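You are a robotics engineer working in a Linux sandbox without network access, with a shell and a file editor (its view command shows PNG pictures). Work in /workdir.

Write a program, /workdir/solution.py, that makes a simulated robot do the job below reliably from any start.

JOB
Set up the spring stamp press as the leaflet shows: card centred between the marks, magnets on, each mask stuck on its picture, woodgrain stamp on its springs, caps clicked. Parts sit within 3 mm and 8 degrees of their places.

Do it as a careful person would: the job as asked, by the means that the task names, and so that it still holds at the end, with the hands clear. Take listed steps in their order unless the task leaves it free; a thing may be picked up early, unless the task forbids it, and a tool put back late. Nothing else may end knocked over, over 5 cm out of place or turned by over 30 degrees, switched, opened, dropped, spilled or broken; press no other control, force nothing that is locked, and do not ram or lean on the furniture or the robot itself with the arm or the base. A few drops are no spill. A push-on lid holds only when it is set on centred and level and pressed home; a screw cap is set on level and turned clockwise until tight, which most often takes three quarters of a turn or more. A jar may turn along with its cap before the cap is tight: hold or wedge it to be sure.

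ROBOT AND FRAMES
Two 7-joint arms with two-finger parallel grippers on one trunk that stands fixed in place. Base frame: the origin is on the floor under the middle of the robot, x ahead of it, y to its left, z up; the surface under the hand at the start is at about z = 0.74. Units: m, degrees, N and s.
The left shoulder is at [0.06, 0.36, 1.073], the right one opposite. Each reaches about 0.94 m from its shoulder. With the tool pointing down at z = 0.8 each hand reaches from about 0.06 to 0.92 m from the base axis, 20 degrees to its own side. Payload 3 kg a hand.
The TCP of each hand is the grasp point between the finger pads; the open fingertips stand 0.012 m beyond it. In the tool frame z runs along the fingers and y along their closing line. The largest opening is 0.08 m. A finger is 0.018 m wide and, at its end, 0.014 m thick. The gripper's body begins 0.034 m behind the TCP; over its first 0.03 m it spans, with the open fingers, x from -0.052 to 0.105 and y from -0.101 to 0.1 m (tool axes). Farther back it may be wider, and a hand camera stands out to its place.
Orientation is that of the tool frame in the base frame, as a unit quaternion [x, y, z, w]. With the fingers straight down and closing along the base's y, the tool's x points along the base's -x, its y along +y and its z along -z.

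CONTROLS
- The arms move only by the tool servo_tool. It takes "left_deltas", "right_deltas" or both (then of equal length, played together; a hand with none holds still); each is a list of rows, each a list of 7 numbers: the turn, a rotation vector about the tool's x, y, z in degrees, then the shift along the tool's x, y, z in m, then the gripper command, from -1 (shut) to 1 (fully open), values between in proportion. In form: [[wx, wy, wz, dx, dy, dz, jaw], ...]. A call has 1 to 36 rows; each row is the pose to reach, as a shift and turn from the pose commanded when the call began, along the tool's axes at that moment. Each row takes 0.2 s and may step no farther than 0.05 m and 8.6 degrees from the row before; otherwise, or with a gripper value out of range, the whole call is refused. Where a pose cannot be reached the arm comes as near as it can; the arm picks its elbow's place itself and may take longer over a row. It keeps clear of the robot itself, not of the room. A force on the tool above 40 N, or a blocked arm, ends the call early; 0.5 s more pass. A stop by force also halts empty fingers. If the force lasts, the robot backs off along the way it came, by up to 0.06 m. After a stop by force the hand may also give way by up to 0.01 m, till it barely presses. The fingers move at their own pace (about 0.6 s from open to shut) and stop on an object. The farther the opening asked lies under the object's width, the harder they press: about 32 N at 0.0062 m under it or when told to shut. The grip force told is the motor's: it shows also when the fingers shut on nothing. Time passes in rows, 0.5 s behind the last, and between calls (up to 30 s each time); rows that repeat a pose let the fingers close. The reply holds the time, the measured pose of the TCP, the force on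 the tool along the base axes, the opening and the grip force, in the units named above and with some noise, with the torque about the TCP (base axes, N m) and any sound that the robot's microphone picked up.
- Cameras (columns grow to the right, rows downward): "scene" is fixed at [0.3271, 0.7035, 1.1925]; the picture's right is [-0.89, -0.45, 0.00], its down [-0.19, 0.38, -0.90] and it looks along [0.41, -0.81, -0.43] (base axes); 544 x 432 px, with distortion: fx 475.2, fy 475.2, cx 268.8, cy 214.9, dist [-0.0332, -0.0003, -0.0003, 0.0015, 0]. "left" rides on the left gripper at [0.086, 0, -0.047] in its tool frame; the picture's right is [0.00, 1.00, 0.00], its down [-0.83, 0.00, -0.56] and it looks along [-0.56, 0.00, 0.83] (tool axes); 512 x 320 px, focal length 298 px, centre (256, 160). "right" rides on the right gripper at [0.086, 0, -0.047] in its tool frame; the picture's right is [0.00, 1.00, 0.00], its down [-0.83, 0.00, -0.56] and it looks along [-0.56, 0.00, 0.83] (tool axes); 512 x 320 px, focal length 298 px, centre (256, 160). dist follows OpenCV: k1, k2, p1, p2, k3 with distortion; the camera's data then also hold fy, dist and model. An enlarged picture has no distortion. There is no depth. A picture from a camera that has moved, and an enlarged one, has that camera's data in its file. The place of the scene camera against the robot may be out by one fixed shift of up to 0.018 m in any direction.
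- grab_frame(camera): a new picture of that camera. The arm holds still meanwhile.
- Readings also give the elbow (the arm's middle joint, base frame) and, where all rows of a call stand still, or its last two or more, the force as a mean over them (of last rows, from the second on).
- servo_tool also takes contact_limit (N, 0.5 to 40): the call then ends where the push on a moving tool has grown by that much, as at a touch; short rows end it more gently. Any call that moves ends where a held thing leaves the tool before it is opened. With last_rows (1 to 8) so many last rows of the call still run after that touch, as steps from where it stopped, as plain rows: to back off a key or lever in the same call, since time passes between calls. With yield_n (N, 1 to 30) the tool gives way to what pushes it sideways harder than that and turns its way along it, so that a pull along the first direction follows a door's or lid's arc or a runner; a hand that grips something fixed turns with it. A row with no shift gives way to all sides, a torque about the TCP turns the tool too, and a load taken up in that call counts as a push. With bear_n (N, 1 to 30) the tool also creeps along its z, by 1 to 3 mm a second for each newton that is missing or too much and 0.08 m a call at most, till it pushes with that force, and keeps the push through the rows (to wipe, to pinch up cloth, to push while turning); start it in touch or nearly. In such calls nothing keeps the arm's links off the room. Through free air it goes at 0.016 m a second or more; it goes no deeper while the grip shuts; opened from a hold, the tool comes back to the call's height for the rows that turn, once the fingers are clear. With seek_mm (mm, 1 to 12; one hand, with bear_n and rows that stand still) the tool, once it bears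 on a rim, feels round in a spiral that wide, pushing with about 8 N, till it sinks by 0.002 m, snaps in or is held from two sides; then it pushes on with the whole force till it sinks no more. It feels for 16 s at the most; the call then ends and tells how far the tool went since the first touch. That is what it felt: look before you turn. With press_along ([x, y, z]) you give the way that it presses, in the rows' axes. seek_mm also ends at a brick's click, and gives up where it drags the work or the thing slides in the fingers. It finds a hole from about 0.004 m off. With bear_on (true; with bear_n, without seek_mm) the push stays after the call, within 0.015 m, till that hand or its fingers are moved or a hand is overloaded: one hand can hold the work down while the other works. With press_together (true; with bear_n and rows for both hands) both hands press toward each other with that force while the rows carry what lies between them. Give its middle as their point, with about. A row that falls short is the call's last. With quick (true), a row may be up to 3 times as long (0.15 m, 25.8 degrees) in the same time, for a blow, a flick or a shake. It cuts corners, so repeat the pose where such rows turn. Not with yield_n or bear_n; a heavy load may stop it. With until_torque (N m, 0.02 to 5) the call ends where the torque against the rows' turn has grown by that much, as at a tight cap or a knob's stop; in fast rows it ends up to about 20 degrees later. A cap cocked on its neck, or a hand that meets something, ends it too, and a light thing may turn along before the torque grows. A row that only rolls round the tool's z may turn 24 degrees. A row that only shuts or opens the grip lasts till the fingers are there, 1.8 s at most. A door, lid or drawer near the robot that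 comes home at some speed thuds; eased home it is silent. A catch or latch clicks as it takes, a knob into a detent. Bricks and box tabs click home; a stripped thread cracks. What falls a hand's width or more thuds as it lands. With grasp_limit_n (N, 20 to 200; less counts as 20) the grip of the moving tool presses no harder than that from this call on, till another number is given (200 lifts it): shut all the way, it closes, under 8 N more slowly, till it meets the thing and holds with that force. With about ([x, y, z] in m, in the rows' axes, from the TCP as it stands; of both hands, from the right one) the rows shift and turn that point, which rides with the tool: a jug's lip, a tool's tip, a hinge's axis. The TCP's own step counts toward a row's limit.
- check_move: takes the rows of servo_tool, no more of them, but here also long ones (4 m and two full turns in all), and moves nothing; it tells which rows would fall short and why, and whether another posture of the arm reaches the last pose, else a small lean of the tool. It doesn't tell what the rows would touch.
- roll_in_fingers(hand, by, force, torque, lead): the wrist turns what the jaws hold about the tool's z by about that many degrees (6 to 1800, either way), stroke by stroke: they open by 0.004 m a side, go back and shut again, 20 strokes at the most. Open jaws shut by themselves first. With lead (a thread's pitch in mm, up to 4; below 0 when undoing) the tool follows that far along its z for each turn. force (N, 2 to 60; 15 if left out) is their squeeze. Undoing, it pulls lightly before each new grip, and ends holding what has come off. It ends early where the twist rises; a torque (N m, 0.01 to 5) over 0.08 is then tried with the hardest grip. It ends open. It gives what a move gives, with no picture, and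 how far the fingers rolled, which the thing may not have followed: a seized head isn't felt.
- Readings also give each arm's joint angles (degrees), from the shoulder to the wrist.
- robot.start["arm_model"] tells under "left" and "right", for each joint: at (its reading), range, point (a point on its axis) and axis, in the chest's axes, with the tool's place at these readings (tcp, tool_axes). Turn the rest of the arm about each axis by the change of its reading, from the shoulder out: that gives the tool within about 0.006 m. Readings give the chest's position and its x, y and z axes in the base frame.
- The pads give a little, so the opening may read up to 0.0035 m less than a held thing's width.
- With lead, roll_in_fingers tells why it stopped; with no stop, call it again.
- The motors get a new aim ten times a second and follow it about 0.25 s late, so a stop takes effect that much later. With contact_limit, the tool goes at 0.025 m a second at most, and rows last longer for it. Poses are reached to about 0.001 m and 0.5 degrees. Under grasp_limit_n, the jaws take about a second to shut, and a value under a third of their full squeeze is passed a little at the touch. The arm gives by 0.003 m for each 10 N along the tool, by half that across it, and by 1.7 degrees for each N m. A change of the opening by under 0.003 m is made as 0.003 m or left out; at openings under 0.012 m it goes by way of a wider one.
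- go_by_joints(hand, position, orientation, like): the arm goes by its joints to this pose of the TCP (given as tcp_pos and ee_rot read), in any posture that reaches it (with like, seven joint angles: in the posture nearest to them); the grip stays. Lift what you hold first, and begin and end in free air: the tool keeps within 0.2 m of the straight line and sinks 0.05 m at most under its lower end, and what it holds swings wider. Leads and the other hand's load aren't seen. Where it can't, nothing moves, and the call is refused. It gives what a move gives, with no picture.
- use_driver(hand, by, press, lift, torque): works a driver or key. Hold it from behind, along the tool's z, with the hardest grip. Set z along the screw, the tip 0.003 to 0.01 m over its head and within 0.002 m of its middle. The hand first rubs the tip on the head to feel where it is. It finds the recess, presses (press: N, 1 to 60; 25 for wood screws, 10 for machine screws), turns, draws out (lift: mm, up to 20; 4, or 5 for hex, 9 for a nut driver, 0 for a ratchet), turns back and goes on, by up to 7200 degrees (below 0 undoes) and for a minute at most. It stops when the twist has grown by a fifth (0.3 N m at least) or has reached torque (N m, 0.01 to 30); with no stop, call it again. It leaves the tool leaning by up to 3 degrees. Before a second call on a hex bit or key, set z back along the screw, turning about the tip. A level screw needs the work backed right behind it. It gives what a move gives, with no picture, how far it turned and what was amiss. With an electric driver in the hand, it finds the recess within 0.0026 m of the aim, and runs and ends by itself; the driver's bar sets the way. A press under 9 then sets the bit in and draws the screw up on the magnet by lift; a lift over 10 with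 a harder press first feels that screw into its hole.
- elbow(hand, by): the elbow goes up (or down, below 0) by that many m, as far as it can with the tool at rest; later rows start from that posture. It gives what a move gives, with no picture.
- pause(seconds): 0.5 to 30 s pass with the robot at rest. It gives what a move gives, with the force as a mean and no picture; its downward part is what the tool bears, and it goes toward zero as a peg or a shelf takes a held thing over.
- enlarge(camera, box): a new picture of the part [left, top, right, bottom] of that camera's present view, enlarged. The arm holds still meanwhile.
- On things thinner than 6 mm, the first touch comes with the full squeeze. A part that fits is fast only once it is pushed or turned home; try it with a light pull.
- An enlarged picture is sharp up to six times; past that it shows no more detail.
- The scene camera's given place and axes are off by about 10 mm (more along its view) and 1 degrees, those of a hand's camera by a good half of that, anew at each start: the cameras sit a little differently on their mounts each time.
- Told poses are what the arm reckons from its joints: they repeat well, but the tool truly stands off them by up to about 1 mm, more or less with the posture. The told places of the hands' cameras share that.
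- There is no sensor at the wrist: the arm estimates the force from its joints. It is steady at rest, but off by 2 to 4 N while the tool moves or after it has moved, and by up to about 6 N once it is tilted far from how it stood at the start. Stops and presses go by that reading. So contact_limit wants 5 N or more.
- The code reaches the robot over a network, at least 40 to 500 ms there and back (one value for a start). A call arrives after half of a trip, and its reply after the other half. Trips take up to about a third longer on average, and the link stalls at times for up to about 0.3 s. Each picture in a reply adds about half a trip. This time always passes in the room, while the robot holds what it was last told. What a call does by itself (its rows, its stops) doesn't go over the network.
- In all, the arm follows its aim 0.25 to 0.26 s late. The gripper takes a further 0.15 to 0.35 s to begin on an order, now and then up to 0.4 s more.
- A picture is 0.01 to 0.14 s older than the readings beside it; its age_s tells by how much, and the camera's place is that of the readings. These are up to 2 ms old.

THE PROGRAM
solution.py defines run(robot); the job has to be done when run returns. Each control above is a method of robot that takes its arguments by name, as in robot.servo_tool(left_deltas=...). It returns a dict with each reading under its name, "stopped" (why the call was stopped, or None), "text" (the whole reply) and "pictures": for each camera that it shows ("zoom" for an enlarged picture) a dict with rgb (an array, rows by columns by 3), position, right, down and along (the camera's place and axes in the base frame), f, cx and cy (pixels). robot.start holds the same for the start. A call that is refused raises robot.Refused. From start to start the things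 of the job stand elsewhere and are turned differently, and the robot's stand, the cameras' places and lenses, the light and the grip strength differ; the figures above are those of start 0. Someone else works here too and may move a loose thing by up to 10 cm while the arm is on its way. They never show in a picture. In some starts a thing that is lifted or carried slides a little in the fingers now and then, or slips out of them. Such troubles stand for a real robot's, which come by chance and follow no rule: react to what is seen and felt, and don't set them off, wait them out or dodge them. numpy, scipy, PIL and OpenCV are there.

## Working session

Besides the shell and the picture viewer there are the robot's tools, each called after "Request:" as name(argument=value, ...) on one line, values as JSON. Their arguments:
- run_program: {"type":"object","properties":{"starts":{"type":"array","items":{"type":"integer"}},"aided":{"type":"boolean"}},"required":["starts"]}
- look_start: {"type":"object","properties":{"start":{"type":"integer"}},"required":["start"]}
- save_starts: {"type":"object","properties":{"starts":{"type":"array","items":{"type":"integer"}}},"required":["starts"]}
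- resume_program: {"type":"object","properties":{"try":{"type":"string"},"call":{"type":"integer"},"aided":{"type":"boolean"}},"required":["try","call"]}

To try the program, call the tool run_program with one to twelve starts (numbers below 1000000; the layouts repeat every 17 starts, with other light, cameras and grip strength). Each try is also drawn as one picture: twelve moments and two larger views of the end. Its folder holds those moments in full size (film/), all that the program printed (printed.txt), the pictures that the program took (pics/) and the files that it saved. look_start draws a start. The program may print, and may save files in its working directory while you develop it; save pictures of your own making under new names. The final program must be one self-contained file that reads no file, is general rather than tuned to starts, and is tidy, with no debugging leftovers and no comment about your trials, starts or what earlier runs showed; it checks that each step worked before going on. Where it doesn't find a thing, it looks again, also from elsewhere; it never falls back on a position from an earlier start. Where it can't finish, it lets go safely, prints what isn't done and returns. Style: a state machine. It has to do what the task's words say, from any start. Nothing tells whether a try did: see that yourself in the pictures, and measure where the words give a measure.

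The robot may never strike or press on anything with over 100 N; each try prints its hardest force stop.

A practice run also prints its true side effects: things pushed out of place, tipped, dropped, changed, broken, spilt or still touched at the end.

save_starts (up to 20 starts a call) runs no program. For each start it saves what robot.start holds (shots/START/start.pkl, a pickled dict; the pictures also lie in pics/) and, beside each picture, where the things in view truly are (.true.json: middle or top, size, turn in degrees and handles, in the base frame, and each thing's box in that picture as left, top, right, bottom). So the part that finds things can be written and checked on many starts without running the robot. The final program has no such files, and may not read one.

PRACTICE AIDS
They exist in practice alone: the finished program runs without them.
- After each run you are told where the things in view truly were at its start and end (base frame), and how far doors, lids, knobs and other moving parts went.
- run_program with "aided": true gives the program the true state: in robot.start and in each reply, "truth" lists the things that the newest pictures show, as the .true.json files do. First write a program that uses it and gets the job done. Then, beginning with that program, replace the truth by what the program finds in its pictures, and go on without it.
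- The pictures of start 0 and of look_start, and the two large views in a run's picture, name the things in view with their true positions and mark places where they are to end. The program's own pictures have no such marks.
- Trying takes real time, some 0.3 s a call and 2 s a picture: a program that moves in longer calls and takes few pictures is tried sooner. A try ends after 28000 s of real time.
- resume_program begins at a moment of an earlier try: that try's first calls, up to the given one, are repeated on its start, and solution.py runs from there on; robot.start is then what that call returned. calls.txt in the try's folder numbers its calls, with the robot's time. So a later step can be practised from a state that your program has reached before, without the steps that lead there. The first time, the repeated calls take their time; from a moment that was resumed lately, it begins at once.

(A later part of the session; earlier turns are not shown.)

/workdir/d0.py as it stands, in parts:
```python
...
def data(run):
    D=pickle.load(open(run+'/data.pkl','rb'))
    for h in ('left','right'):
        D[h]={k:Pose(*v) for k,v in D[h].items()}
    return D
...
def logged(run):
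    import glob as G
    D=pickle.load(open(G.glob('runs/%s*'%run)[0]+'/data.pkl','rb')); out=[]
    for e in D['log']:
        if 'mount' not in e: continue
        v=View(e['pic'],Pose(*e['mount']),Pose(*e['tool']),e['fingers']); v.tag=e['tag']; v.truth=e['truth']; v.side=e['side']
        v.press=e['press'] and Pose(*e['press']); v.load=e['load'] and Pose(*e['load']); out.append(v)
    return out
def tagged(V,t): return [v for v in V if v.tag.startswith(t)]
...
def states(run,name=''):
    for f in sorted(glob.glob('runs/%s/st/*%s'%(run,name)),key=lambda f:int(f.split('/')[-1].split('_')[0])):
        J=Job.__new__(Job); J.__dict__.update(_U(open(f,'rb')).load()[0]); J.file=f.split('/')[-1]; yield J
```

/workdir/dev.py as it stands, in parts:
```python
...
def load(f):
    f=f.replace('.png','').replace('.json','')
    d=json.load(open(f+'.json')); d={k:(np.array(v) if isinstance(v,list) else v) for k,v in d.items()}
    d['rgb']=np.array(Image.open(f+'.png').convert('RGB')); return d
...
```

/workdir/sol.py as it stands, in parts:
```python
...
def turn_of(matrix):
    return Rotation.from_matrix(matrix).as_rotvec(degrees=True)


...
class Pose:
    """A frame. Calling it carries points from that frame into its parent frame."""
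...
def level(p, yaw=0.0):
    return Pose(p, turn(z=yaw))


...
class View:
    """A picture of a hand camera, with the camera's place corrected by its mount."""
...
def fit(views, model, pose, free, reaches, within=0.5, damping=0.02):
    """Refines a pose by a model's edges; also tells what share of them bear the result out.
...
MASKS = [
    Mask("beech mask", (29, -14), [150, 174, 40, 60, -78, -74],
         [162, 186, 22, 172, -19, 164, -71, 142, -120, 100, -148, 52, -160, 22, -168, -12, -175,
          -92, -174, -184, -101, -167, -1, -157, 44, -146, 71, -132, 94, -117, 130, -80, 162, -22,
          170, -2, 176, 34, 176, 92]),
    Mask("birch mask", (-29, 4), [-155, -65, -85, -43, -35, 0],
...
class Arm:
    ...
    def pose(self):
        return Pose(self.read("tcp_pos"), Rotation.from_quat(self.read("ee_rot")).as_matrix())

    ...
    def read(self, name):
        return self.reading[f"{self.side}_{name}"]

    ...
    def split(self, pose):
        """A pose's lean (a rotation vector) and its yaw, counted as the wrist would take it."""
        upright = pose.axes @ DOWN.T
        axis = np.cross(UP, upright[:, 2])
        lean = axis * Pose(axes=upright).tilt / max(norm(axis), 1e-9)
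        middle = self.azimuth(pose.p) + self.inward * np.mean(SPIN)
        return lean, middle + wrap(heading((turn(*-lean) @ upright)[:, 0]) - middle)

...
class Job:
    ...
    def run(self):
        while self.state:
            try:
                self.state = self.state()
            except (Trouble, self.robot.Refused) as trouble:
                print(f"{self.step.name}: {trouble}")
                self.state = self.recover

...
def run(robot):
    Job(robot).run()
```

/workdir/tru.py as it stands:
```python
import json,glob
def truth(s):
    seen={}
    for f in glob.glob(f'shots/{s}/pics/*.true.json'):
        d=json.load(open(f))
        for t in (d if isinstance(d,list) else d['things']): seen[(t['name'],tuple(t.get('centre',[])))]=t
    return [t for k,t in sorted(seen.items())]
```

```bash
cd /workdir && for r in 035 036 037; do d=$(ls -d runs/${r}_*); echo == $d; tail -14 $d/log.txt | cut -c1-170; awk '{printf "%.0f ", $NF/($(NF-2)+0.001)}' $d/times.txt; echo; done
```

```text
== runs/035_start1
 271 #164 x1.2 F[0.0, 0.0, 1.4]
 274 #166 x1.4 F[0.4, -0.1, 0.6] 0.008
 277 #168 None x13.5 F[1.5, -0.6, -7.3] (479.0 -46.0 766.0 y-74.0 t46) (561.0 -9.0 834.0 y-89.0 t45) (550.0 -9.0 846.0 y-89.0 t45)
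 279 #170 None x11.3 F[3.2, 0.9, -6.1] (461.0 -75.0 748.0 y-157.0 t0) (504.0 -11.0 858.0 y-89.0 t75) (487.0 -10.0 862.0 y-89.0 t75)
2 1 1 1 2 1400 0 1100 
== runs/036_start1
 273 #165 x10.0 F[-0.2, 0.2, 1.3]
 276 #167 x17.4 F[2.5, -1.1, 0.8] 0.008
 279 #169 None x12.0 F[2.5, 0.7, -8.5] (472.0 -51.0 760.0 y-60.0 t31) (561.0 -10.0 834.0 y-89.0 t46) (550.0 -9.0 846.0 y-89.0 t46)
 280 #170     STOP stopped in row 4 (left hand): the held thing left the tool; the commanded pose is now the measured one
 280 #171 stopped in row 4 (left hand): the held thing left the tool; the commanded pose is now the measured one x12.3 F[2.5, 0.7, 1.0] (424.0 -59.0 748.0 y-114.0 t0) (57
1 2 10 14 17 11 1200 0 1200 
== runs/037_start1
 284 #172 dwell x1.9 dz-4.9 F[-2.5, 3.3, 30.7]  
 285 #173 ease x2.8 dz-4.8 F[0.7, -0.1, 21.0]  
 286 #174 ease x2.3 dz-5.1 F[1.9, -1.5, 12.1]  
 287 #175 ease x1.9 dz-4.8 F[0.7, -1.5, 3.6]  
 288 #176 ease x2.0 dz-4.7 F[0.3, -0.9, 1.4]  
 289 #177 pull x1.9 dz-3.8 F[0.3, -0.8, 0.0]  
 290 #178 pull x1.5 dz-2.8 F[0.0, -0.6, -0.3]  
 291 #179 pull x1.6 dz-1.7 F[0.1, -0.5, -0.2]  
 292 #180 down x2.1 dz-4.8 F[0.3, -0.6, 1.8]  
 293 #181 x1.6 dz-4.8 F[0.5, -0.7, 1.2]  
 296 #183 x1.7 dz9.4 F[1.0, 0.6, 0.7]   0.008
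 298 #185 (572.0 -37.0 795.0 y-89.0 t20) (595.0 -10.0 795.0 y-89.0 t20)
 299 #187 (549.0 -38.0 802.0 y-89.0 t31) (585.0 -10.0 813.0 y-89.0 t31)
 301 #189 (472.0 -43.0 757.0 y-63.0 t47) (563.0 -10.0 835.0 y-89.0 t46)
2 1 2 2 2 2 2 2 2 2 3 2 2 2 2 1 2 2 2 1 2 2 1300 0 1300 0 1300 
```

```bash
cd /workdir && cat x/e8.py; cat runs/043_*/taps.txt | wc -l; for s in 0 12 9; do echo s$s; head -32 runs/043_start$s/taps.txt | cut -c1-80 | paste - - ; done; python3 - <<EOF
exec(open('sol.py').read().split('def run(')[0])
for m in MASKS: print(m.name,(m.outline.min(0)*1e3).round(0),(m.outline.max(0)*1e3).round(0),(m.outline.mean(0)*1e3).round(1))
EOF
```

```text
GUARD=1500
def _pat(self,arm):
    robot=arm.robot; rng=np.random.default_rng(); out=open('taps.txt','w'); b=arm.bench
    def cost(): arm.reading=robot.pause(seconds=.5); return robot.real/max(robot.took,.1)
    def where():
        v=arm.snap(); T=[t for t in robot.last if self.name in t['name']]
        return '(%.0f %.0f y%.0f)'%(*np.array(T[0]['centre'][:2])*1e3,T[0]['yaw']) if T else '?'
    tg=self.target(b); top=tg*Pose(mm(0,0,16.4)); pts=b.obstacles(); last=cost()
    def pose(kind,off):
        opts=[]
        ways=[(y,0) for y in (90,270)] if kind=='across' else list(itertools.product((0,180),self.TILTS))
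        for yaw,tilt in ways:
            if kind=='sheet': tool=tg*Grip(0,yaw,tilt).pose
            else: tool=top*Pose(axes=hand_axes(yaw,tilt))*Pose(mm(9*np.sign(tilt),off,0)+(0,0,FINGERTIP)).inverse()
            opts.append((tool,abs(tilt)/10))
        return arm.best(opts,pts,.009 if kind=='sheet' else 0)[0]
    kinds=['along','across','sheet']; rng.shuffle(kinds)
    for kind in itertools.cycle(kinds):
        if pose(kind,0) is None: continue
        arm.jaw=.009 if kind=='sheet' else 0; t0=pose(kind,0); hi=Pose((*t0.p[:2],top.p[2]+FINGERTIP+.008),t0.axes)
        arm.go(Pose((*arm.pose.p[:2],hi.p[2]),arm.pose.axes),hi); print('#',kind,'tilt %.0f'%(180-t0.tilt),where(),file=out)
        for n in range(8):
            off=rng.choice([0,3]); tool=pose(kind,off) or t0; d=rng.choice([1,1.7,2.5,3.5,5]); rate=rng.choice([4,1,.35])
            arm.play([tool.shifted(UP*z*MM) for z in (2,0,-min(d,2),-d,-d)]); F=arm.read('ft_force')[2]; dz=(arm.pose.p[2]-tool.p[2])*1e3
            zs=list(np.arange(-d+rate,1.2,rate))+[2.5]
            base=arm.aim; arm.reading=robot.servo_tool(left_deltas=[[0,0,0,*map(float,base.axes.T@(UP*(z+d)*MM)),float(2*arm.jaw/OPEN-1)] for z in zs]); arm.aim=tool.shifted(UP*2.5*MM)
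            F-=arm.read('ft_force')[2]; c=cost(); print(kind,round(180-tool.tilt),off,d,rate,'%.1f %.1f %.1f %.1f'%(F,dz,last,c),file=out,flush=True); last=c
MaskStep.pat=_pat
1183
s0
# across tilt 0 (645 11 y-94)	across 0 3 5.0 0.35 8.9 -1.1 14.5 0.9
across 0 3 1.0 4.0 0.2 -1.2 0.9 0.8	across 0 3 1.7 1.0 2.4 -1.1 0.8 0.7
across 0 0 1.7 1.0 3.4 -1.0 0.7 0.8	across 0 3 3.5 4.0 5.4 -1.0 0.8 0.8
across 0 3 2.5 4.0 4.9 -1.1 0.8 0.7	across 0 3 1.7 4.0 1.5 -1.0 0.7 0.8
across 0 0 2.5 4.0 1.9 -1.0 0.8 0.6	# along tilt 0 (645 10 y-94)
along 0 0 3.5 4.0 4.1 -1.0 0.6 1.3	along 0 0 3.5 1.0 5.0 -1.3 1.3 0.7
along 0 3 2.5 0.35 4.2 -1.0 0.7 0.6	along 0 0 2.5 0.35 4.4 -1.1 0.6 1.0
along 0 3 2.5 4.0 1.7 -1.3 1.0 0.9	along 0 0 1.7 0.35 0.8 -1.2 0.9 0.8
along 0 3 1.7 0.35 1.2 -0.9 0.8 0.9	along 0 3 1.0 4.0 1.9 -0.8 0.9 0.9
# sheet tilt 10 (645 10 y-94)	sheet 10 0 3.5 0.35 4.9 -1.2 0.9 0.8
sheet 10 0 2.5 0.35 2.1 -1.1 0.8 0.6	sheet 10 3 2.5 1.0 4.4 -1.2 0.6 0.6
sheet 10 3 5.0 4.0 9.3 -1.4 0.6 13.8	sheet 10 0 5.0 1.0 10.7 -1.4 13.8 14.2
sheet 10 3 1.7 0.35 2.8 -1.2 14.2 0.9	sheet 10 3 1.7 0.35 1.6 -1.1 0.9 0.9
sheet 10 0 1.7 4.0 1.8 -1.1 0.9 1.0	# across tilt 0 (645 10 y-94)
across 0 0 5.0 1.0 8.2 -1.1 1.0 1.0	across 0 0 5.0 0.35 9.3 -1.1 1.0 1.0
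across 0 3 5.0 1.0 9.0 -1.1 1.0 1.9	across 0 0 1.7 0.35 2.4 -1.1 1.9 0.8
s12
# along tilt 0 (647 -16 y-92)	along 0 0 3.5 0.35 5.9 -0.9 0.8 1.2
along 0 3 1.0 0.35 1.2 -0.8 1.2 0.8	along 0 3 1.7 4.0 2.0 -0.7 0.8 0.9
along 0 3 5.0 4.0 7.1 -0.7 0.9 24.6	along 0 0 2.5 0.35 3.2 -0.7 24.6 0.8
along 0 0 3.5 0.35 5.3 -0.8 0.8 0.6	along 0 0 3.5 1.0 3.5 -0.8 0.6 0.7
along 0 3 1.7 4.0 0.9 -0.8 0.7 0.6	# sheet tilt 10 (648 -17 y-92)
sheet 10 3 5.0 4.0 10.2 -0.8 0.6 0.9	sheet 10 3 3.5 1.0 6.1 -0.8 0.9 1.0
sheet 10 3 5.0 0.35 7.6 -0.9 1.0 1.2	sheet 10 3 2.5 1.0 2.3 -0.9 1.2 0.9
sheet 10 0 2.5 4.0 2.0 -0.8 0.9 0.7	sheet 10 3 1.0 1.0 0.6 -0.4 0.7 0.7
sheet 10 0 3.5 0.35 5.1 -0.7 0.7 1.1	sheet 10 0 1.0 0.35 1.2 -0.6 1.1 0.8
# across tilt 0 (648 -18 y-92)	across 0 3 2.5 4.0 3.9 -0.7 0.8 0.9
across 0 3 3.5 0.35 6.7 -0.8 0.9 0.7	across 0 3 2.5 0.35 3.1 -0.7 0.7 0.9
across 0 3 1.7 1.0 0.9 -0.8 0.9 1.0	across 0 0 1.0 0.35 0.6 -0.5 1.0 1.1
across 0 0 2.5 4.0 5.5 -0.8 1.1 1.3	across 0 3 1.0 1.0 0.9 -0.7 1.3 1.4
across 0 0 3.5 4.0 8.1 -0.8 1.4 0.9	# along tilt 0 (648 -18 y-91)
along 0 0 1.0 1.0 1.1 -0.9 0.9 0.6	along 0 3 1.0 4.0 1.6 -0.7 0.6 0.7
along 0 0 3.5 0.35 6.2 -0.9 0.7 1.2	along 0 0 1.0 0.35 1.1 -0.7 1.2 0.8
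s9
# sheet tilt 0 (661 -146 y-89)	sheet 0 0 1.7 4.0 2.6 -0.8 0.8 0.7
sheet 0 0 2.5 0.35 4.2 -0.9 0.7 1.3	sheet 0 3 1.0 0.35 0.9 -0.5 1.3 0.5
sheet 0 3 5.0 0.35 8.9 -0.7 0.5 0.7	sheet 0 0 3.5 1.0 6.0 -0.9 0.7 15.9
sheet 0 0 1.0 1.0 2.2 -0.8 15.9 0.9	sheet 0 3 2.5 4.0 4.5 -0.8 0.9 0.6
sheet 0 3 5.0 1.0 7.6 -0.8 0.6 0.7	# along tilt 5 (662 -148 y-89)
along 5 0 1.0 0.35 1.7 -0.7 0.7 0.7	along 0 3 1.7 1.0 2.9 -0.6 0.7 1.0
along 0 3 1.0 0.35 2.3 -0.7 1.0 0.9	along 5 0 2.5 1.0 4.0 -0.9 0.9 0.9
along 0 3 2.5 0.35 4.5 -0.7 0.9 0.8	along 5 0 5.0 4.0 7.5 -0.6 0.8 0.7
along 0 3 3.5 0.35 6.0 -0.6 0.7 0.6	along 0 3 1.7 4.0 3.0 -0.6 0.6 0.8
# across tilt 0 (663 -148 y-89)	across 0 3 3.5 0.35 7.0 -0.7 0.8 1.2
across 0 0 1.0 0.35 0.6 -0.4 1.2 0.8	across 0 3 1.0 1.0 0.7 -0.7 0.8 0.6
across 0 3 3.5 1.0 5.9 -0.9 0.6 0.6	across 0 3 5.0 4.0 7.8 -1.0 0.6 0.6
across 0 0 3.5 0.35 7.3 -0.9 0.6 1.4	across 0 3 2.5 4.0 5.2 -0.9 1.4 0.7
across 0 0 3.5 4.0 6.4 -0.6 0.7 0.7	# sheet tilt 0 (664 -149 y-88)
sheet 0 0 5.0 4.0 7.9 -0.7 0.7 1.1	sheet 0 0 3.5 4.0 4.3 -0.8 1.1 1.0
sheet 0 0 3.5 1.0 3.6 -0.7 1.0 1.8	sheet 0 3 1.0 1.0 0.9 -0.7 1.8 0.9
beech mask [-18. -18.   0.] [18. 19.  0.] [1.1 0.2 0. ]
birch mask [-16. -17.   0.] [17. 17.  0.] [2.3 2.4 0. ]
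maple mask [-23. -20.   0.] [23. 20.  0.] [ 1.2 -0.1  0. ]
small acorn mask [ -6. -10.   0.] [6. 9. 0.] [0.5 0.3 0. ]
large acorn mask [-11. -11.   0.] [12. 11.  0.] [0.5 1.3 0. ]
```

```bash
cd /workdir && cat d0.py; sed -n 1,110p src/40_things.py
```

```text
from sol import *
import sol,pickle,time,json,glob
from PIL import Image
from dev import load
from tru import truth
np.set_printoptions(precision=4,suppress=True,linewidth=200)
def show(view,model=None,pose=None,k=2,reach=2):
    im=cv2.resize((view.rgb*255).astype(np.uint8),None,fx=k,fy=k,interpolation=cv2.INTER_CUBIC)
    for m,p in ([(model,pose)] if callable(model) else model or []):
        if p is None: continue
        for part in m(view,p):
            t=Trace(view,p,reach*MM,*part)
            for e in view.pixels(p(part[0])):
                e=np.clip((e+.5)*k-.5,-5000,5000); cv2.line(im,tuple(np.round(e[0]*16).astype(int)),tuple(np.round(e[1]*16).astype(int)),(255,0,255),1,cv2.LINE_AA,4)
            for q in t.found: cv2.circle(im,tuple(np.round(((q+.5)*k-.5)*16).astype(int)),16,(0,255,0),-1,cv2.LINE_AA,4)
    return im
def montage(ims,cols,out='v/a.png'):
    ims=[(np.dstack([i]*3) if i.ndim==2 else i) for i in ims]; ims=[(np.clip(i,0,1)*255).astype(np.uint8) if i.dtype!=np.uint8 else i for i in ims]
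    h=max(i.shape[0] for i in ims); w=max(i.shape[1] for i in ims); M=np.zeros((h*((len(ims)+cols-1)//cols),w*cols,3),np.uint8)
    for n,i in enumerate(ims): M[h*(n//cols):h*(n//cols)+i.shape[0],w*(n%cols):w*(n%cols)+i.shape[1]]=i
    Image.fromarray(M).save(out)
def fmt(p): return 'None' if p is None else '(%.1f %.1f %.1f | %.1f t%.1f)'%(*(p.p*1e3),p.yaw,p.tilt)
def data(run):
    D=pickle.load(open(run+'/data.pkl','rb'))
    for h in ('left','right'):
        D[h]={k:Pose(*v) for k,v in D[h].items()}
    return D
def views(D,tag,side=None):
    return [View(e['pic'],D[e['side']]['mount']) for e in D['log'] if e['tag'].startswith(tag) and side in (None,e['side'])]
def runs(): return sorted(set(f[:-9] for f in glob.glob('runs/009*/data.pkl')+glob.glob('runs/010*/data.pkl')),key=lambda r:int(r.split('start')[1]))
def logged(run):
    import glob as G
    D=pickle.load(open(G.glob('runs/%s*'%run)[0]+'/data.pkl','rb')); out=[]
    for e in D['log']:
        if 'mount' not in e: continue
        v=View(e['pic'],Pose(*e['mount']),Pose(*e['tool']),e['fingers']); v.tag=e['tag']; v.truth=e['truth']; v.side=e['side']
        v.press=e['press'] and Pose(*e['press']); v.load=e['load'] and Pose(*e['load']); out.append(v)
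    return out
def tagged(V,t): return [v for v in V if v.tag.startswith(t)]
class _U(pickle.Unpickler):
    def persistent_load(s,i):
        return None if i[0]=='robot' else getattr(sol,i[1]) if i[0]=='class' else {t.name:t for t in (CARD,BAR,MAGNET,SPRING,CAP,*MASKS)}[i[1]]
def states(run,name=''):
    for f in sorted(glob.glob('runs/%s/st/*%s'%(run,name)),key=lambda f:int(f.split('/')[-1].split('_')[0])):
        J=Job.__new__(Job); J.__dict__.update(_U(open(f,'rb')).load()[0]); J.file=f.split('/')[-1]; yield J
# ---------------------------------------------------------------- the things of the kit

TABLE_ROUGHLY = 0.74
PLATEN_HEIGHT = 16 * MM     # above the table
POST_TIP = 49.5 * MM        # above the platen
RULER = box((-82.6, -70.4), (-82, 82), (-4, 4.2))
CORNER_MARKS = [mm((55 * x, 57 * y, 0), (55 * x, 71 * y, 0), (41 * x, 71 * y, 0))
                for x in (-1, 1) for y in (-1, 1)]
CROSS_LINES = [mm((0, -80, 0), (0, 80, 0)), mm((-68, 0, 0), (68, 0, 0))]
PRESS_BULK = np.concatenate([wall(ring(4, 49.5, (0, y), 8), 50) for y in (-100, 100)]
                            + [wall(rectangle(6, 82, 4.2, (-76.5, 0)), 4),
                               wall(rectangle(85, 118, -6), 8)])


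def ruler_outline(view, pose, length):
    """All of it but its foot on the side of the platen, which hides it."""
    rim = silhouette(view, pose, RULER, length)
    return rim[(rim[..., 2].min(1) > 0) | (rim[..., 0].mean(1) < -76 * MM)], "gold"


def bare_press_model(view, pose):
    marks = np.concatenate([pieces(mark, 3.5 * MM) for mark in CORNER_MARKS])
    marks = marks[norm(abs(marks.mean(1)) - mm(55, 71, 0), axis=1) > 3 * MM]
    cross = np.concatenate([pieces(line, 14 * MM) for line in CROSS_LINES])
    return [(marks, "white", "line", 0.04), (cross, "white", "line", 0.015),
            ruler_outline(view, pose, 12 * MM)]


def covered_press_model(view, pose):
    """What a card leaves to be seen of the press: the ruler and the ends of the cross lines."""
    cross = np.concatenate([pieces(line, 3 * MM) for line in CROSS_LINES])
    cross = cross[(abs(cross.mean(1)) > mm(57, 73, 1)).any(1)]
    return [(cross, "white", "line", 0.015), ruler_outline(view, pose, 5 * MM)]


def guess_press(view, near, half, yaws):
    step, size = 2 * MM, 120 * MM
    ruler = contrast(drawn([RULER[[0, 2, 6, 4]]], size, step), 3)
    lines = contrast(drawn(CORNER_MARKS + CROSS_LINES, size, step, False), 4)
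    return scan(view, near, half, step, yaws, yellow=spinning(ruler), lines=spinning(lines))[0]


def find_bare_press(view, near, half, yaws):
    """The press's pose in a view whose camera need not be calibrated yet, or None."""
    pose, _ = fit([view], bare_press_model, guess_press(view, near, half, yaws), "xyzZ", (8, 5))
    pose, share = fit([view], bare_press_model, pose, "xyzXYZ", (3, 2))
    return pose if share > 0.7 else None


def hidden(view, pose, outline, solid, margin):
    """Which pieces of an outline a view shows within the outline of a solid."""
    hull = cv2.convexHull(view.pixels(pose(solid)).astype(np.float32))
    least = -margin * view.scale(pose.p)
    return np.array([max(cv2.pointPolygonTest(hull, tuple(end), True) for end in ends) > least
                     for ends in view.pixels(pose(outline))])


class Thing:
    """A part of the kit.

    `span` is how much a close picture of it takes in, `sure` the share of its edges that make
    a finding, and `blur` how far (mm) they may seem to lie from their places.
    """

    span, sure, blur = 70 * MM, 0.7, 0.7
    symmetries = [Pose()]

    def hunches(self, view, ground):
        """Poses that are worth a closer look when none of the guesses is borne out."""
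        return []

    def held_model(self, view, pose):
        """The edges that tell how it sits between the fingers."""
        return self.model(view, pose)

    def is_shown(self, view, pose):
        return view.shows(pose(np.array(list(itertools.product(*self.bounds.T))))).sum() >= 6


class Round(Thing):
    """A small round part; its origin is the middle of its foot."""

    symmetries = [level((0, 0, 0), yaw) for yaw in range(0, 360, 15)]

    def __init__(self, name, cue, edges, profile):
        self.name, self.cue, self.edges = name, cue, edges
        self.solid = lathe(*profile)
        self.radius, self.height = np.max(profile, axis=0)
        self.middle = mm(0, 0, self.height / 2)
        self.bulk = wall(ring(self.radius, self.height, count=12), self.height)
        self.bounds = mm((-10, -10, 0), (10, 10, self.height))

    def model(self, view, pose):
        return [(silhouette(view, pose, self.solid, 4 * MM), *self.edges)]

    def is_lying(self, pose):
        return 45 < pose.tilt < 135

    def ground(self, pose):
        """The height of what it rests on in that pose."""
        return pose(self.middle)[2] - (self.radius * MM if self.is_lying(pose) else self.middle[2])

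    def stances(self, view, guess, reaches, within):
        """Fits of it where a view shows a guess: standing, and lying every way round."""
        pixel, ground = view.pixels(guess(self.middle)), self.ground(guess)
        centred = Pose(-self.middle)
        standing = level(view.at_height(pixel, ground + self.middle[2])) * centred
        yield fit([view], self.model, standing, "xy", reaches, within)
        middle = view.at_height(pixel, ground + self.radius * MM)
        for yaw in range(0, 360, 45):
```

```bash
cd /workdir && sed -n 110,360p src/40_things.py | cut -c1-170; nproc; free -g | head -2
```

```text
        for yaw in range(0, 360, 45):
            lying = Pose(middle, turn(z=yaw) @ turn(y=90)) * centred
            pose, share = fit([view], self.model, lying, "yzX", (6, *reaches), within)
            yield pose, share - 0.05

    def hunches(self, view, ground):
        """Where a view shows patches of its colour and about its size, the likeliest first."""
        full = 2 * self.radius * self.height
        found = patches(view, self.cue, ground + self.middle[2], 0.9 * self.radius)
        return ranked([(level(point - self.middle), -abs(np.log(area / full / 0.85)))
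                       for point, area in found], -0.75)

    def guesses(self, view, ground):
        found = []
        for hunch in self.hunches(view, ground):
            fits = self.stances(view, hunch, (5, 3, 2), 1)
            standing = next(fits)
            found.append(standing if standing[1] > 0.6 else max(fits, key=score))
        return ranked(found, 0.6)

    def settle(self, view, guess):
        best = sorted(self.stances(view, guess, (5, 3), 0.7), key=score)[-3:]
        return max((self.refine([view], pose) for pose, _ in best),
                   key=lambda result: result[1] - 0.1 * is_fallen(result[0]))

    def refine(self, views, pose):
        """The height of a lying part can be told only from two sides."""
        free = "xyz" if not self.is_lying(pose) else "xyzX" if len(views) > 1 else "yzX"
        return fit(views, self.model, pose, free, (3, 2, 1.5))

    def verify(self, view, target):
        return fit([view], self.model, target, "xy", (4, 3, 2, 1.5))


class Spring(Round):
    sure = 0.6

    def held_model(self, view, pose):
        """Too little of it shows between the fingers; its post will centre it."""
        return []

    def verify(self, view, target):
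        """Its coils must show to both sides of the post, in the lower half and in the upper."""
        facing = level(target.p, heading(view.pose.p - target.p))
        flanks = [box([0], side * np.linspace(4.8, 6.3, 4), np.arange(foot, foot + 13, 0.5))
                  for side in (-1, 1) for foot in (2, 17)]
        return target, ramp(view.plan(self.cue, facing, np.array(flanks)).mean(1).min(), 0, 0.3)


class Magnet(Round):
    """The foot of its knob is of no use for measuring: it is mirrored in the disc below."""

    DISC = pieces(ring(9.2, 5), 3 * MM)

    def model(self, view, pose):
        knob = silhouette(view, pose, self.solid, 3 * MM)
        disc = self.DISC[~hidden(view, pose, self.DISC, self.solid, MM)]
        return [(knob[knob[..., 2].min(1) > 7 * MM], *self.edges), (disc, "colour", "change")]

    def held_model(self, view, pose):
        """The near rim of the disc, where the red of the knob's mirror image ends."""
        facing = level((0, 0, 0), heading(pose.local(view.pose.p)))
        return [(facing(pieces(ring(9, 5)[[2, 1, 0, -2, -3]], 0.7 * MM)), *self.edges)]


class Cap(Round):
    FLIP = Pose(mm(0, 0, 18), turn(y=180))

    def settle(self, view, guess):
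        """Also tells its ends apart: the foot is the one with the bore."""
        pose, share = super().settle(view, guess)
        facing = pose if pose.local(view.pose.p)[2] > self.middle[2] else pose * self.FLIP
        bore, face = (view.plan("dark", facing, ring(radius, 18)[:, None]).mean()
                      for radius in (2.5, 6))
        return facing * self.FLIP if bore - face > 0.15 else facing, share

    def verify(self, view, target):
        return fit([view], self.model, target, "xyz", (4, 3, 2, 1.5))


class Mask(Thing):
    """A blue sheet with an upright tab at its origin; its shape is in tenths of a millimetre."""

    sure = 0.65
    middle = mm(0, 0, 3)
    TAB = box((-6, 6), (-0.8, 0.8), (0, 16.4))
    bulk = wall(rectangle(6, 0.8, 16.4), 16)
    bounds = mm((-24, -20, -0.5), (24, 20, 16.4))

    def __init__(self, name, place, vein, outline):
        self.name, self.place = name, mm(*place, 0)
        self.vein, self.outline = (np.c_[np.reshape(points, (-1, 2)), np.zeros(len(points) // 2)]
                                   * 0.1 * MM for points in (vein, outline + outline[:2]))
        self.area = cv2.contourArea((self.outline[:, :2] / MM).astype(np.float32))

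    def model(self, view, pose):
        rim, vein = pieces(self.outline[::-1], 2 * MM), pieces(self.vein, 2 * MM)
        rim, vein = (part[~hidden(view, pose, part, self.TAB, 0.5 * MM)] for part in (rim, vein))
        return [(rim, "blue", "edge", 0.03), (vein, "dark", "line", 0.04),
                (silhouette(view, pose, self.TAB, 3 * MM), "colour", "change", 0.03)]

    def guesses(self, view, ground):
        return ranked([(level(point - self.middle), -abs(np.log(area / (0.9 * self.area + 50))))
                       for point, area in patches(view, "sky", ground + self.middle[2], 4)], -1)

    def settle(self, view, guess):
        views, step = [view], 0.5 * MM

        def kernel(yaw):
            spin = level((0, 0, 0), yaw)
            tab = view.pixels(guess(spin(self.TAB))).astype(np.float32)
            tab = guess.local(view.at_height(cv2.convexHull(tab)[:, 0], guess.p[2]))
            return contrast(drawn([spin(self.outline), tab], 30 * MM, step), 5)

        tries = []
        for pose in scan(view, guess, 38 * MM, step, range(0, 360, 6), blue=kernel):
            if len(tries) < 5 and all(abs(wrap(pose.yaw - other.yaw)) > 15 for other in tries):
                tries.append(pose)
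        tries += [tries[0] * level((0, 0, 0), 180)]
        results = [fit(views, self.model, fit(views, self.model, pose, "xyzZ", (2.5, 1.5))[0],
                       "xyzZ", (0.8,), 0.3) for pose in tries]
        pose, share = max(results, key=score)
        return level(view.at_height(view.pixels(pose.p), max(pose.p[2], guess.p[2])), pose.yaw), share

    def refine(self, views, pose):
        return fit(views, self.model, pose, "xyzZ", (2.5, 1.5, 0.8))

    def verify(self, view, target):
        """The picture on the card has the same outline, so the blue within it must show too."""
        guess, _ = self.settle(view, target)
        guess = level(view.at_height(view.pixels(guess.p), target.p[2]), guess.yaw)
        pose, share = max((fit([view], self.model, start, "xyZ", (1.5, 1)) for start in (target, guess)),
                          key=score)
        inner = np.r_[0.55 * self.outline, 0.8 * self.outline]
        return pose, min(share, view.plan("azure", pose, inner[:, None]).mean())


class Card(Thing):
    """The card; its origin is the middle of its printed face."""

    name = "card"
    span, blur = 0.3, 1.3
    middle = mm(0, 0, 0)
    OUTLINE = rectangle(54, 70)
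    bulk = wall(OUTLINE, 1)
    bounds = mm((-54, -70, -1), (54, 70, 0))

    def model(self, view, pose):
        """Being so bright, it looks a little larger than it is."""
        rim = pieces(rectangle(54.35, 70.35), 7 * MM)
        return [(rim[norm(abs(rim.mean(1)) - mm(54, 70, 0), axis=1) > 17 * MM], "white", "edge")]

    def guesses(self, view, ground):
        step = 3 * MM
        kernel = contrast(drawn([self.OUTLINE], 105 * MM, step), 4)
        near = level(view.at_height(view.centre, ground + 12 * MM))
        found = scan(view, near, 0.3, step, range(0, 180, 4), paper=spinning(kernel))[0]
        return ranked([self.settle(view, found)], 0.5)

    def settle(self, view, guess):
        pose, _ = fit([view], self.model, guess, "xyzZ", (12, 8, 5))
        pose, share = fit([view], self.model, pose, "xyzZ", (2, 1.5))
        ink = np.concatenate([pieces(mask.outline + mask.place, MM)[:, 0] for mask in MASKS])
        ways = [pose, pose * level((0, 0, 0), 180)]
        darkness = [view.plan("dark", way, ink[:, None]).mean() for way in ways]
        return ways[np.argmax(darkness)], share

    def refine(self, views, pose):
        return fit(views, self.model, pose, "xyzZ", (4, 2, 1.5), self.blur)

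    def verify(self, view, target):
        kernel = contrast(drawn([self.OUTLINE], 104 * MM, 2 * MM), 4)
        guess = scan(view, target, 0.14, 2 * MM, range(-30, 31, 3), paper=spinning(kernel))[0]
        return max((fit([view], self.model, pose, "xyZ", (4, 2, 1.5), self.blur)
                    for pose in (target, guess)), key=score)


class Bar(Thing):
    """The clear stamp bar; its origin is the middle of its plate's underside."""

    name = "stamp bar"
    span, sure = 0.3, 0.55
    symmetries = [Pose(), level((0, 0, 0), 180)]
    middle = mm(0, 0, 22)
    PLATE = box((-25.8, 25.8), (-114, 114), (0, 8))
    KNOB = lathe((10.8, 8), (14.8, 17.5), (14.8, 32.3), (13.1, 34.1))
    bulk = np.r_[wall(rectangle(26, 114, 8), 12), wall(ring(15, 34.5), 26)]
    bounds = mm((-26, -114, -3.5), (26, 114, 8))

    def knob_model(self, view, pose):
        return [(silhouette(view, pose, self.KNOB, 4 * MM), "dark", "edge", 0.15)]

    def model(self, view, pose):
        rim = silhouette(view, pose, self.PLATE, 8 * MM)
        rim = rim[~hidden(view, pose, rim, self.KNOB, MM)]
        return self.knob_model(view, pose) + [(rim, "pale", "edge", 0.02)]

    def guesses(self, view, ground):
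        found = [fit([view], self.knob_model, level(point - self.middle), "xy", (6, 3), 1.5)
                 for point, area in patches(view, "black", ground + self.middle[2], 14)
                 if 400 < area < 1900]
        return ranked([self.settle(view, knob) for knob in ranked(found, 0.6)], 0.4)

    def settle(self, view, guess):
        step = 2 * MM
        kernel = spinning(contrast(drawn([rectangle(26, 114)], 130 * MM, step), 4))
        plan = view.plan("pale", guess, square(130 * MM, step) + UP * 4 * MM)
        yaw = max(range(0, 180, 3), key=lambda yaw: (plan * kernel(yaw)).sum())
        pose, _ = fit([view], self.model, guess * level((0, 0, 0), yaw), "xyzZ", (12, 8))
        return fit([view], self.model, pose, "xyzXYZ", (8, 5, 3, 2), 0.7)

    def refine(self, views, pose):
        return fit(views, self.model, pose, "xyzXYZ", (4, 3, 2), 0.7)

    def verify(self, view, target):
        return fit([view], self.model, target, "xyzXZ", (4, 3, 2), 0.7, damping=0.5)


CARD, BAR = Card(), Bar()
MAGNET = Magnet("magnet", "scarlet", ("red", "edge", 0.08), [(6.5, 4), (6.5, 18.8), (5.5, 20)])
SPRING = Spring("spring", "steel", ("paper", "edge", 0.04), [(6.8, 0.5), (6.8, 31.5)])
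CAP = Cap("cap", "yellow", ("ochre", "edge", 0.08), [(9, 0), (9, 16.8), (8, 18)])
MASKS = [
    Mask("beech mask", (29, -14), [150, 174, 40, 60, -78, -74],
         [162, 186, 22, 172, -19, 164, -71, 142, -120, 100, -148, 52, -160, 22, -168, -12, -175,
          -92, -174, -184, -101, -167, -1, -157, 44, -146, 71, -132, 94, -117, 130, -80, 162, -22,
          170, -2, 176, 34, 176, 92]),
    Mask("birch mask", (-29, 4), [-155, -65, -85, -43, -35, 0],
         [-100, 156, -134, 110, -154, 70, -162, 32, -164, -66, -146, -86, -56, -152, -14, -168, 28,
          -166, -10, -126, 50, -122, 84, -106, 76, -88, 46, -64, 102, -58, 128, -44, 94, -20, 86,
          -8, 122, 2, 140, 18, 124, 40, 146, 54, 140, 74, 166, 90, 138, 104, 104, 98, 92, 120, 68,
          114, 60, 162, 40, 134, 18, 120, 6, 170, -38, 120, -68, 72, -80, 126]),
    Mask("maple mask", (17, 40), [-48, -143, -23, -70, 43, 60, 100, 157],
         [122, 198, 82, 186, 52, 168, 12, 172, -8, 150, -28, 94, -34, 96, -42, 130, -54, 140, -72,
          144, -104, 176, -142, 122, -168, 114, -168, 82, -152, 32, -158, 28, -214, 40, -234, 36,
          -200, -34, -202, -58, -180, -82, -164, -92, -178, -110, -172, -118, -122, -136, -46,
          -144, -8, -186, 10, -196, 24, -194, 36, -182, 62, -196, 86, -200, 112, -186, 138, -182,
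          158, -168, 168, -154, 136, -120, 166, -114, 204, -94, 202, -74, 234, -22, 182, 8, 124,
          10, 150, 26, 170, 52, 174, 80, 162, 92, 132, 108, 138, 140, 126, 166]),
    Mask("small acorn mask", (-38, -53), [-45, 27, -20, 37, 5, 41, 30, 37, 48, 28],
         [10, 94, 0, 83, -25, 72, -48, 54, -55, 44, -56, 24, -42, -30, -26, -68, -4, -89, 16, -95,
          24, -92, 39, -79, 48, -61, 56, -14, 56, 10, 52, 41, 44, 60]),
    Mask("large acorn mask", (-5, -40), [-58, 58, -35, 65, 5, 53, 45, 13, 74, -56],
         [92, 106, 74, 111, 60, 101, 48, 98, 6, 98, -22, 93, -42, 86, -60, 71, -66, 54, -90, 29,
          -112, -16, -114, -47, -112, -68, -96, -92, -70, -105, -42, -111, 5, -105, 50, -87, 92,
          -55, 110, -36, 116, -16, 112, 22, 92, 68]),
]
2
               total        used        free      shared  buff/cache   available
Mem:               3           0           3           0           0           3
```

```bash
cd /workdir && cat > t40.py <<'EOF'
from d0 import *
import sys
for run in sorted(glob.glob('runs/044_*'))+sorted(glob.glob('runs/043_*'))[:5]:
    V=tagged(logged(run[5:]+'/'),'calibrate') if 0 else None
    D=pickle.load(open(run+'/data.pkl','rb')); V=[]
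    for e in D['log']:
        if 'mount' in e and e['tag'].startswith('calibrate'):
            v=View(e['pic'],Pose(),Pose(*e['tool']),e['fingers']); v.side=e['side']; v.truth=e['truth']; V.append(v)
    J=next(states(run[5:],'find'))
    for side in ('left','right'):
        a=J.arms[side]; P=J.bench.press; W=[v for v in V if v.side==side]
        t=[t for v in W for t in (v.truth or []) if 'stamp press' in t['name']]
        P=level((*t[0]['centre'][:2],a.platen),t[0]['yaw']) if t else P
        o=''
        for v in W:
            v.pose=v.told*a.mount
            p,s=fit([v],bare_press_model,P,'xyzZ',(4,2,1.5))
            o+=' [%.0f: %.1f %.1f %.1f %.1f]'%(norm(v.pose.p-P.p)*1e3,*(p.p-P.p)*1e3,s)
        print(run[5:],side,'f',round(W[0].f,1),(a.mount.p*1e3).round(1),turn_of(a.mount.axes).round(2),o if side=='left' else o[-28:])
EOF
python3 t40.py 2>&1 | cut -c1-400
```

```text
044_start1 left f 297.6 [1.5 2.7 7.2] [-0.44 -0.54 -0.47]  [358: -0.7 0.2 0.0 1.0] [245: -0.6 0.1 0.4 1.0] [250: -0.9 -0.0 -0.3 1.0] [248: -0.6 0.3 0.4 1.0] [251: -0.7 -0.1 -0.3 0.9] [249: -0.6 -0.0 0.5 1.0] [246: -0.6 -0.1 -0.6 0.9] [414: -1.1 0.0 -0.7 0.8] [443: -1.9 0.3 -0.3 0.9] [438: -1.9 0.4 0.1 0.8] [141: -0.3 0.1 -0.1 1.0]
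044_start1 right f 297.6 [  3.4   4.2 -10. ] [-0.38  0.43 -0.52] 1.0] [175: 0.7 -0.6 0.2 1.0]
044_start10 left f 297.6 [-1.6 -0.7 -2. ] [-0.05 -0.09 -0.29]  [369: 0.2 1.0 -0.2 1.0] [249: 0.0 1.1 0.1 1.0] [251: 0.3 0.9 -0.2 1.0] [251: 0.0 1.0 0.6 1.0] [250: 0.3 1.1 -0.4 1.0] [249: -0.0 1.1 0.1 1.0] [253: 0.1 1.0 -0.2 0.9] [414: 0.7 0.2 -0.6 1.0] [443: 0.6 0.4 -0.1 0.8] [438: 1.0 0.2 -0.5 1.0] [166: 0.2 1.3 -0.4 1.0]
044_start10 right f 297.6 [-0.6 -3.2  5.7] [ 0.14  0.36 -0.02] .0] [160: -1.3 0.1 -0.3 1.0]
044_start11 left f 297.6 [-5.  -1.   5.9] [ 0.32 -0.1   0.24]  [360: 1.3 0.1 -0.1 1.0] [246: 1.3 0.2 -0.1 1.0] [251: 1.6 0.3 0.5 1.0] [249: 0.9 0.0 0.1 1.0] [247: 1.4 0.1 -0.1 1.0] [246: 1.0 0.3 -0.4 1.0] [253: 1.4 0.2 0.4 0.9] [413: 1.7 0.0 0.5 0.8] [441: 2.3 -0.0 0.3 0.8] [436: 2.0 0.2 0.4 0.9] [140: 1.0 0.2 -0.1 1.0]
044_start11 right f 297.6 [ 1.  -1.  -1.6] [ 0.74 -0.1  -0.06]  1.0] [167: 0.0 0.4 0.1 1.0]
044_start13 left f 297.6 [ -3.    6.  -10.5] [-0.59 -0.03 -0.22]  [376: -1.5 1.8 -0.2 1.0] [246: -2.2 1.7 0.7 1.0] [254: -1.6 1.5 -0.5 1.0] [248: -1.6 2.3 0.2 1.0] [254: -1.7 1.3 -0.9 0.9] [251: -1.5 1.6 0.4 1.0] [251: -1.6 1.9 -0.7 0.9] [416: -0.1 0.4 0.8 1.0] [443: 0.6 -0.1 1.3 1.0] [439: 0.2 0.7 0.6 1.0] [177: -2.3 2.5 -0.9 1.0]
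044_start13 right f 297.6 [-0.6 -1.2 -8.6] [-0.11 -0.05 -0.03] .0] [173: -0.4 0.4 -0.1 1.0]
044_start4 left f 297.6 [-7.6 -1.7 -1.9] [-0.18  0.37 -0.09]  [369: 0.4 -0.4 -0.2 1.0] [249: 0.2 -0.4 0.0 1.0] [251: 0.2 -0.3 -0.1 1.0] [250: 0.3 -0.2 0.1 1.0] [249: 0.4 -0.4 -0.0 1.0] [248: 0.2 -0.4 0.2 1.0] [253: 0.2 -0.3 -0.1 0.9] [414: 0.9 -0.8 -0.1 1.0] [442: 1.2 -0.5 0.0 1.0] [438: 1.0 -0.5 0.3 1.0] [140: -0.0 -0.3 0.3 1.0]
044_start4 right f 297.6 [-2.6  4.1 -3.1] [-0.14 -0.3   0.1 ] 0] [166: -0.1 -0.2 -0.3 1.0]
044_start6 left f 297.6 [ 2.6  2.3 -9.4] [-0.3  -0.17  0.49]  [375: -0.8 0.1 0.0 1.0] [251: -0.9 0.0 -0.0 1.0] [250: -0.7 0.1 0.0 1.0] [248: -0.9 0.1 0.1 1.0] [251: -0.6 -0.1 0.0 1.0] [251: -0.9 0.0 -0.0 1.0] [249: -0.8 0.1 -0.0 1.0] [414: -1.1 0.0 -0.1 1.0] [443: -1.3 -0.2 -0.4 1.0] [438: -1.5 -0.0 -0.1 1.0] [157: -0.8 0.2 0.3 1.0]
044_start6 right f 297.6 [-4.4  3.8  8.8] [ 0.44 -0.26 -0.49] 0] [127: -0.4 -0.4 -0.0 1.0]
044_start8 left f 297.6 [0.7 2.2 8.3] [-0.09 -0.23  0.55]  [358: 0.2 0.4 0.1 1.0] [247: 0.4 0.3 0.3 1.0] [250: 0.4 0.3 -0.4 0.9] [249: 0.2 0.8 0.3 1.0] [251: 0.0 0.2 0.2 1.0] [249: 0.5 0.2 0.3 1.0] [248: 0.4 0.3 -0.2 0.9] [414: 0.9 -0.3 -0.3 0.9] [442: 0.8 -0.3 0.5 0.8] [438: 0.8 -0.3 0.2 1.0] [157: 0.7 0.5 -0.2 1.0]
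044_start8 right f 297.6 [-0.   2.1  2.5] [0.5  0.73 0.12] 1.0] [161: 0.5 1.2 -0.3 1.0]
043_start0 left f 297.6 [-6.1 -2.1 -6.4] [ 0.34 -0.4   0.01]  [372: -0.8 0.0 0.1 1.0] [250: -0.7 -0.1 -0.1 1.0] [254: -0.4 -0.0 -0.1 1.0] [253: -0.8 -0.4 0.3 1.0] [250: -0.6 0.2 0.1 1.0] [248: -0.9 0.2 0.1 1.0] [259: -0.9 0.0 0.1 0.9] [415: -0.3 -0.3 -0.4 1.0] [443: -0.3 -0.3 -0.4 0.8] [438: -0.2 -0.3 -0.6 1.0] [174: -1.0 -0.1 0.1 1.0]
043_start0 right f 297.6 [-3.6  1.6 -9.9] [-0.31 -0.23  0.2 ] 0] [172: -0.8 -0.3 -0.2 1.0]
043_start12 left f 297.6 [ 3.5  1.5 -1.9] [-0.45 -0.4  -0.34]  [367: -0.3 -0.2 -0.0 1.0] [249: -0.2 -0.1 -0.0 1.0] [250: -0.3 -0.2 0.1 1.0] [248: -0.4 -0.1 0.7 1.0] [251: -0.1 -0.3 -0.3 1.0] [251: -0.6 -0.2 -0.0 1.0] [249: -0.2 -0.4 -0.2 0.9] [414: 0.1 -1.0 -0.4 1.0] [442: -0.1 -0.5 0.5 0.8] [438: 0.4 -0.7 -0.0 1.0] [166: -0.3 0.2 -0.1 1.0]
043_start12 right f 297.6 [-2.8  3.4  4.3] [ 0.06  0.47 -0.43] 0] [132: -0.9 -0.4 -0.2 1.0]
043_start15 left f 297.6 [ -4.6  -0.8 -10.5] [ 0.72 -0.05  0.06]  [378: 0.1 0.4 -0.3 1.0] [251: -0.1 0.6 -0.2 1.0] [252: 0.0 0.5 0.1 1.0] [253: -0.2 0.4 0.3 1.0] [249: 0.2 0.5 -0.2 1.0] [248: -0.2 0.6 -0.1 1.0] [258: -0.1 0.6 0.3 1.0] [414: -0.2 0.3 -1.1 1.0] [442: 0.0 -0.1 -1.3 1.0] [438: -0.1 0.5 -1.0 1.0] [177: 0.1 0.6 0.4 1.0]
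043_start15 right f 297.6 [ 2.9 -3.3 -9.6] [ 0.82  0.13 -0.69] .0] [176: -0.6 1.2 -0.2 1.0]
043_start16 left f 297.6 [ 3.7 -2.1 -4.7] [ 0.15  0.18 -0.22]  [372: -0.8 -0.2 0.1 1.0] [255: -0.6 -0.2 0.2 1.0] [248: -0.8 -0.1 -0.1 1.0] [252: -0.9 0.1 0.5 1.0] [250: -0.7 -0.5 -0.1 1.0] [252: -0.7 -0.3 -0.3 1.0] [249: -0.4 -0.1 0.4 0.9] [414: -0.6 -0.5 -0.7 1.0] [442: -0.7 0.0 -0.2 0.9] [438: -1.0 -0.2 0.1 1.0] [169: -0.8 -0.4 0.1 1.0]
043_start16 right f 297.6 [2.2 5.7 3.4] [-0.29 -0.49 -0.15] .0] [163: -1.3 0.5 -0.0 1.0]
043_start2 left f 297.6 [ 0.8 -2.2 -2.9] [ 0.85 -0.06  0.31]  [369: -0.0 -1.0 0.2 1.0] [254: 0.2 -1.0 -0.3 1.0] [249: 0.7 -1.1 0.3 1.0] [252: -0.2 -1.2 0.5 1.0] [248: 0.3 -0.6 0.1 1.0] [251: -0.5 -1.0 -1.1 1.0] [253: 0.2 -1.1 0.2 1.0] [413: 0.4 -0.7 -0.9 1.0] [442: 0.7 -0.9 -1.1 0.9] [437: 0.5 -0.7 -1.3 1.0] [167: 0.2 -0.9 0.2 1.0]
043_start2 right f 297.6 [2.7 3.3 4.7] [0.45 0.4  0.36] 0] [133: -0.5 -0.6 -0.0 1.0]
```

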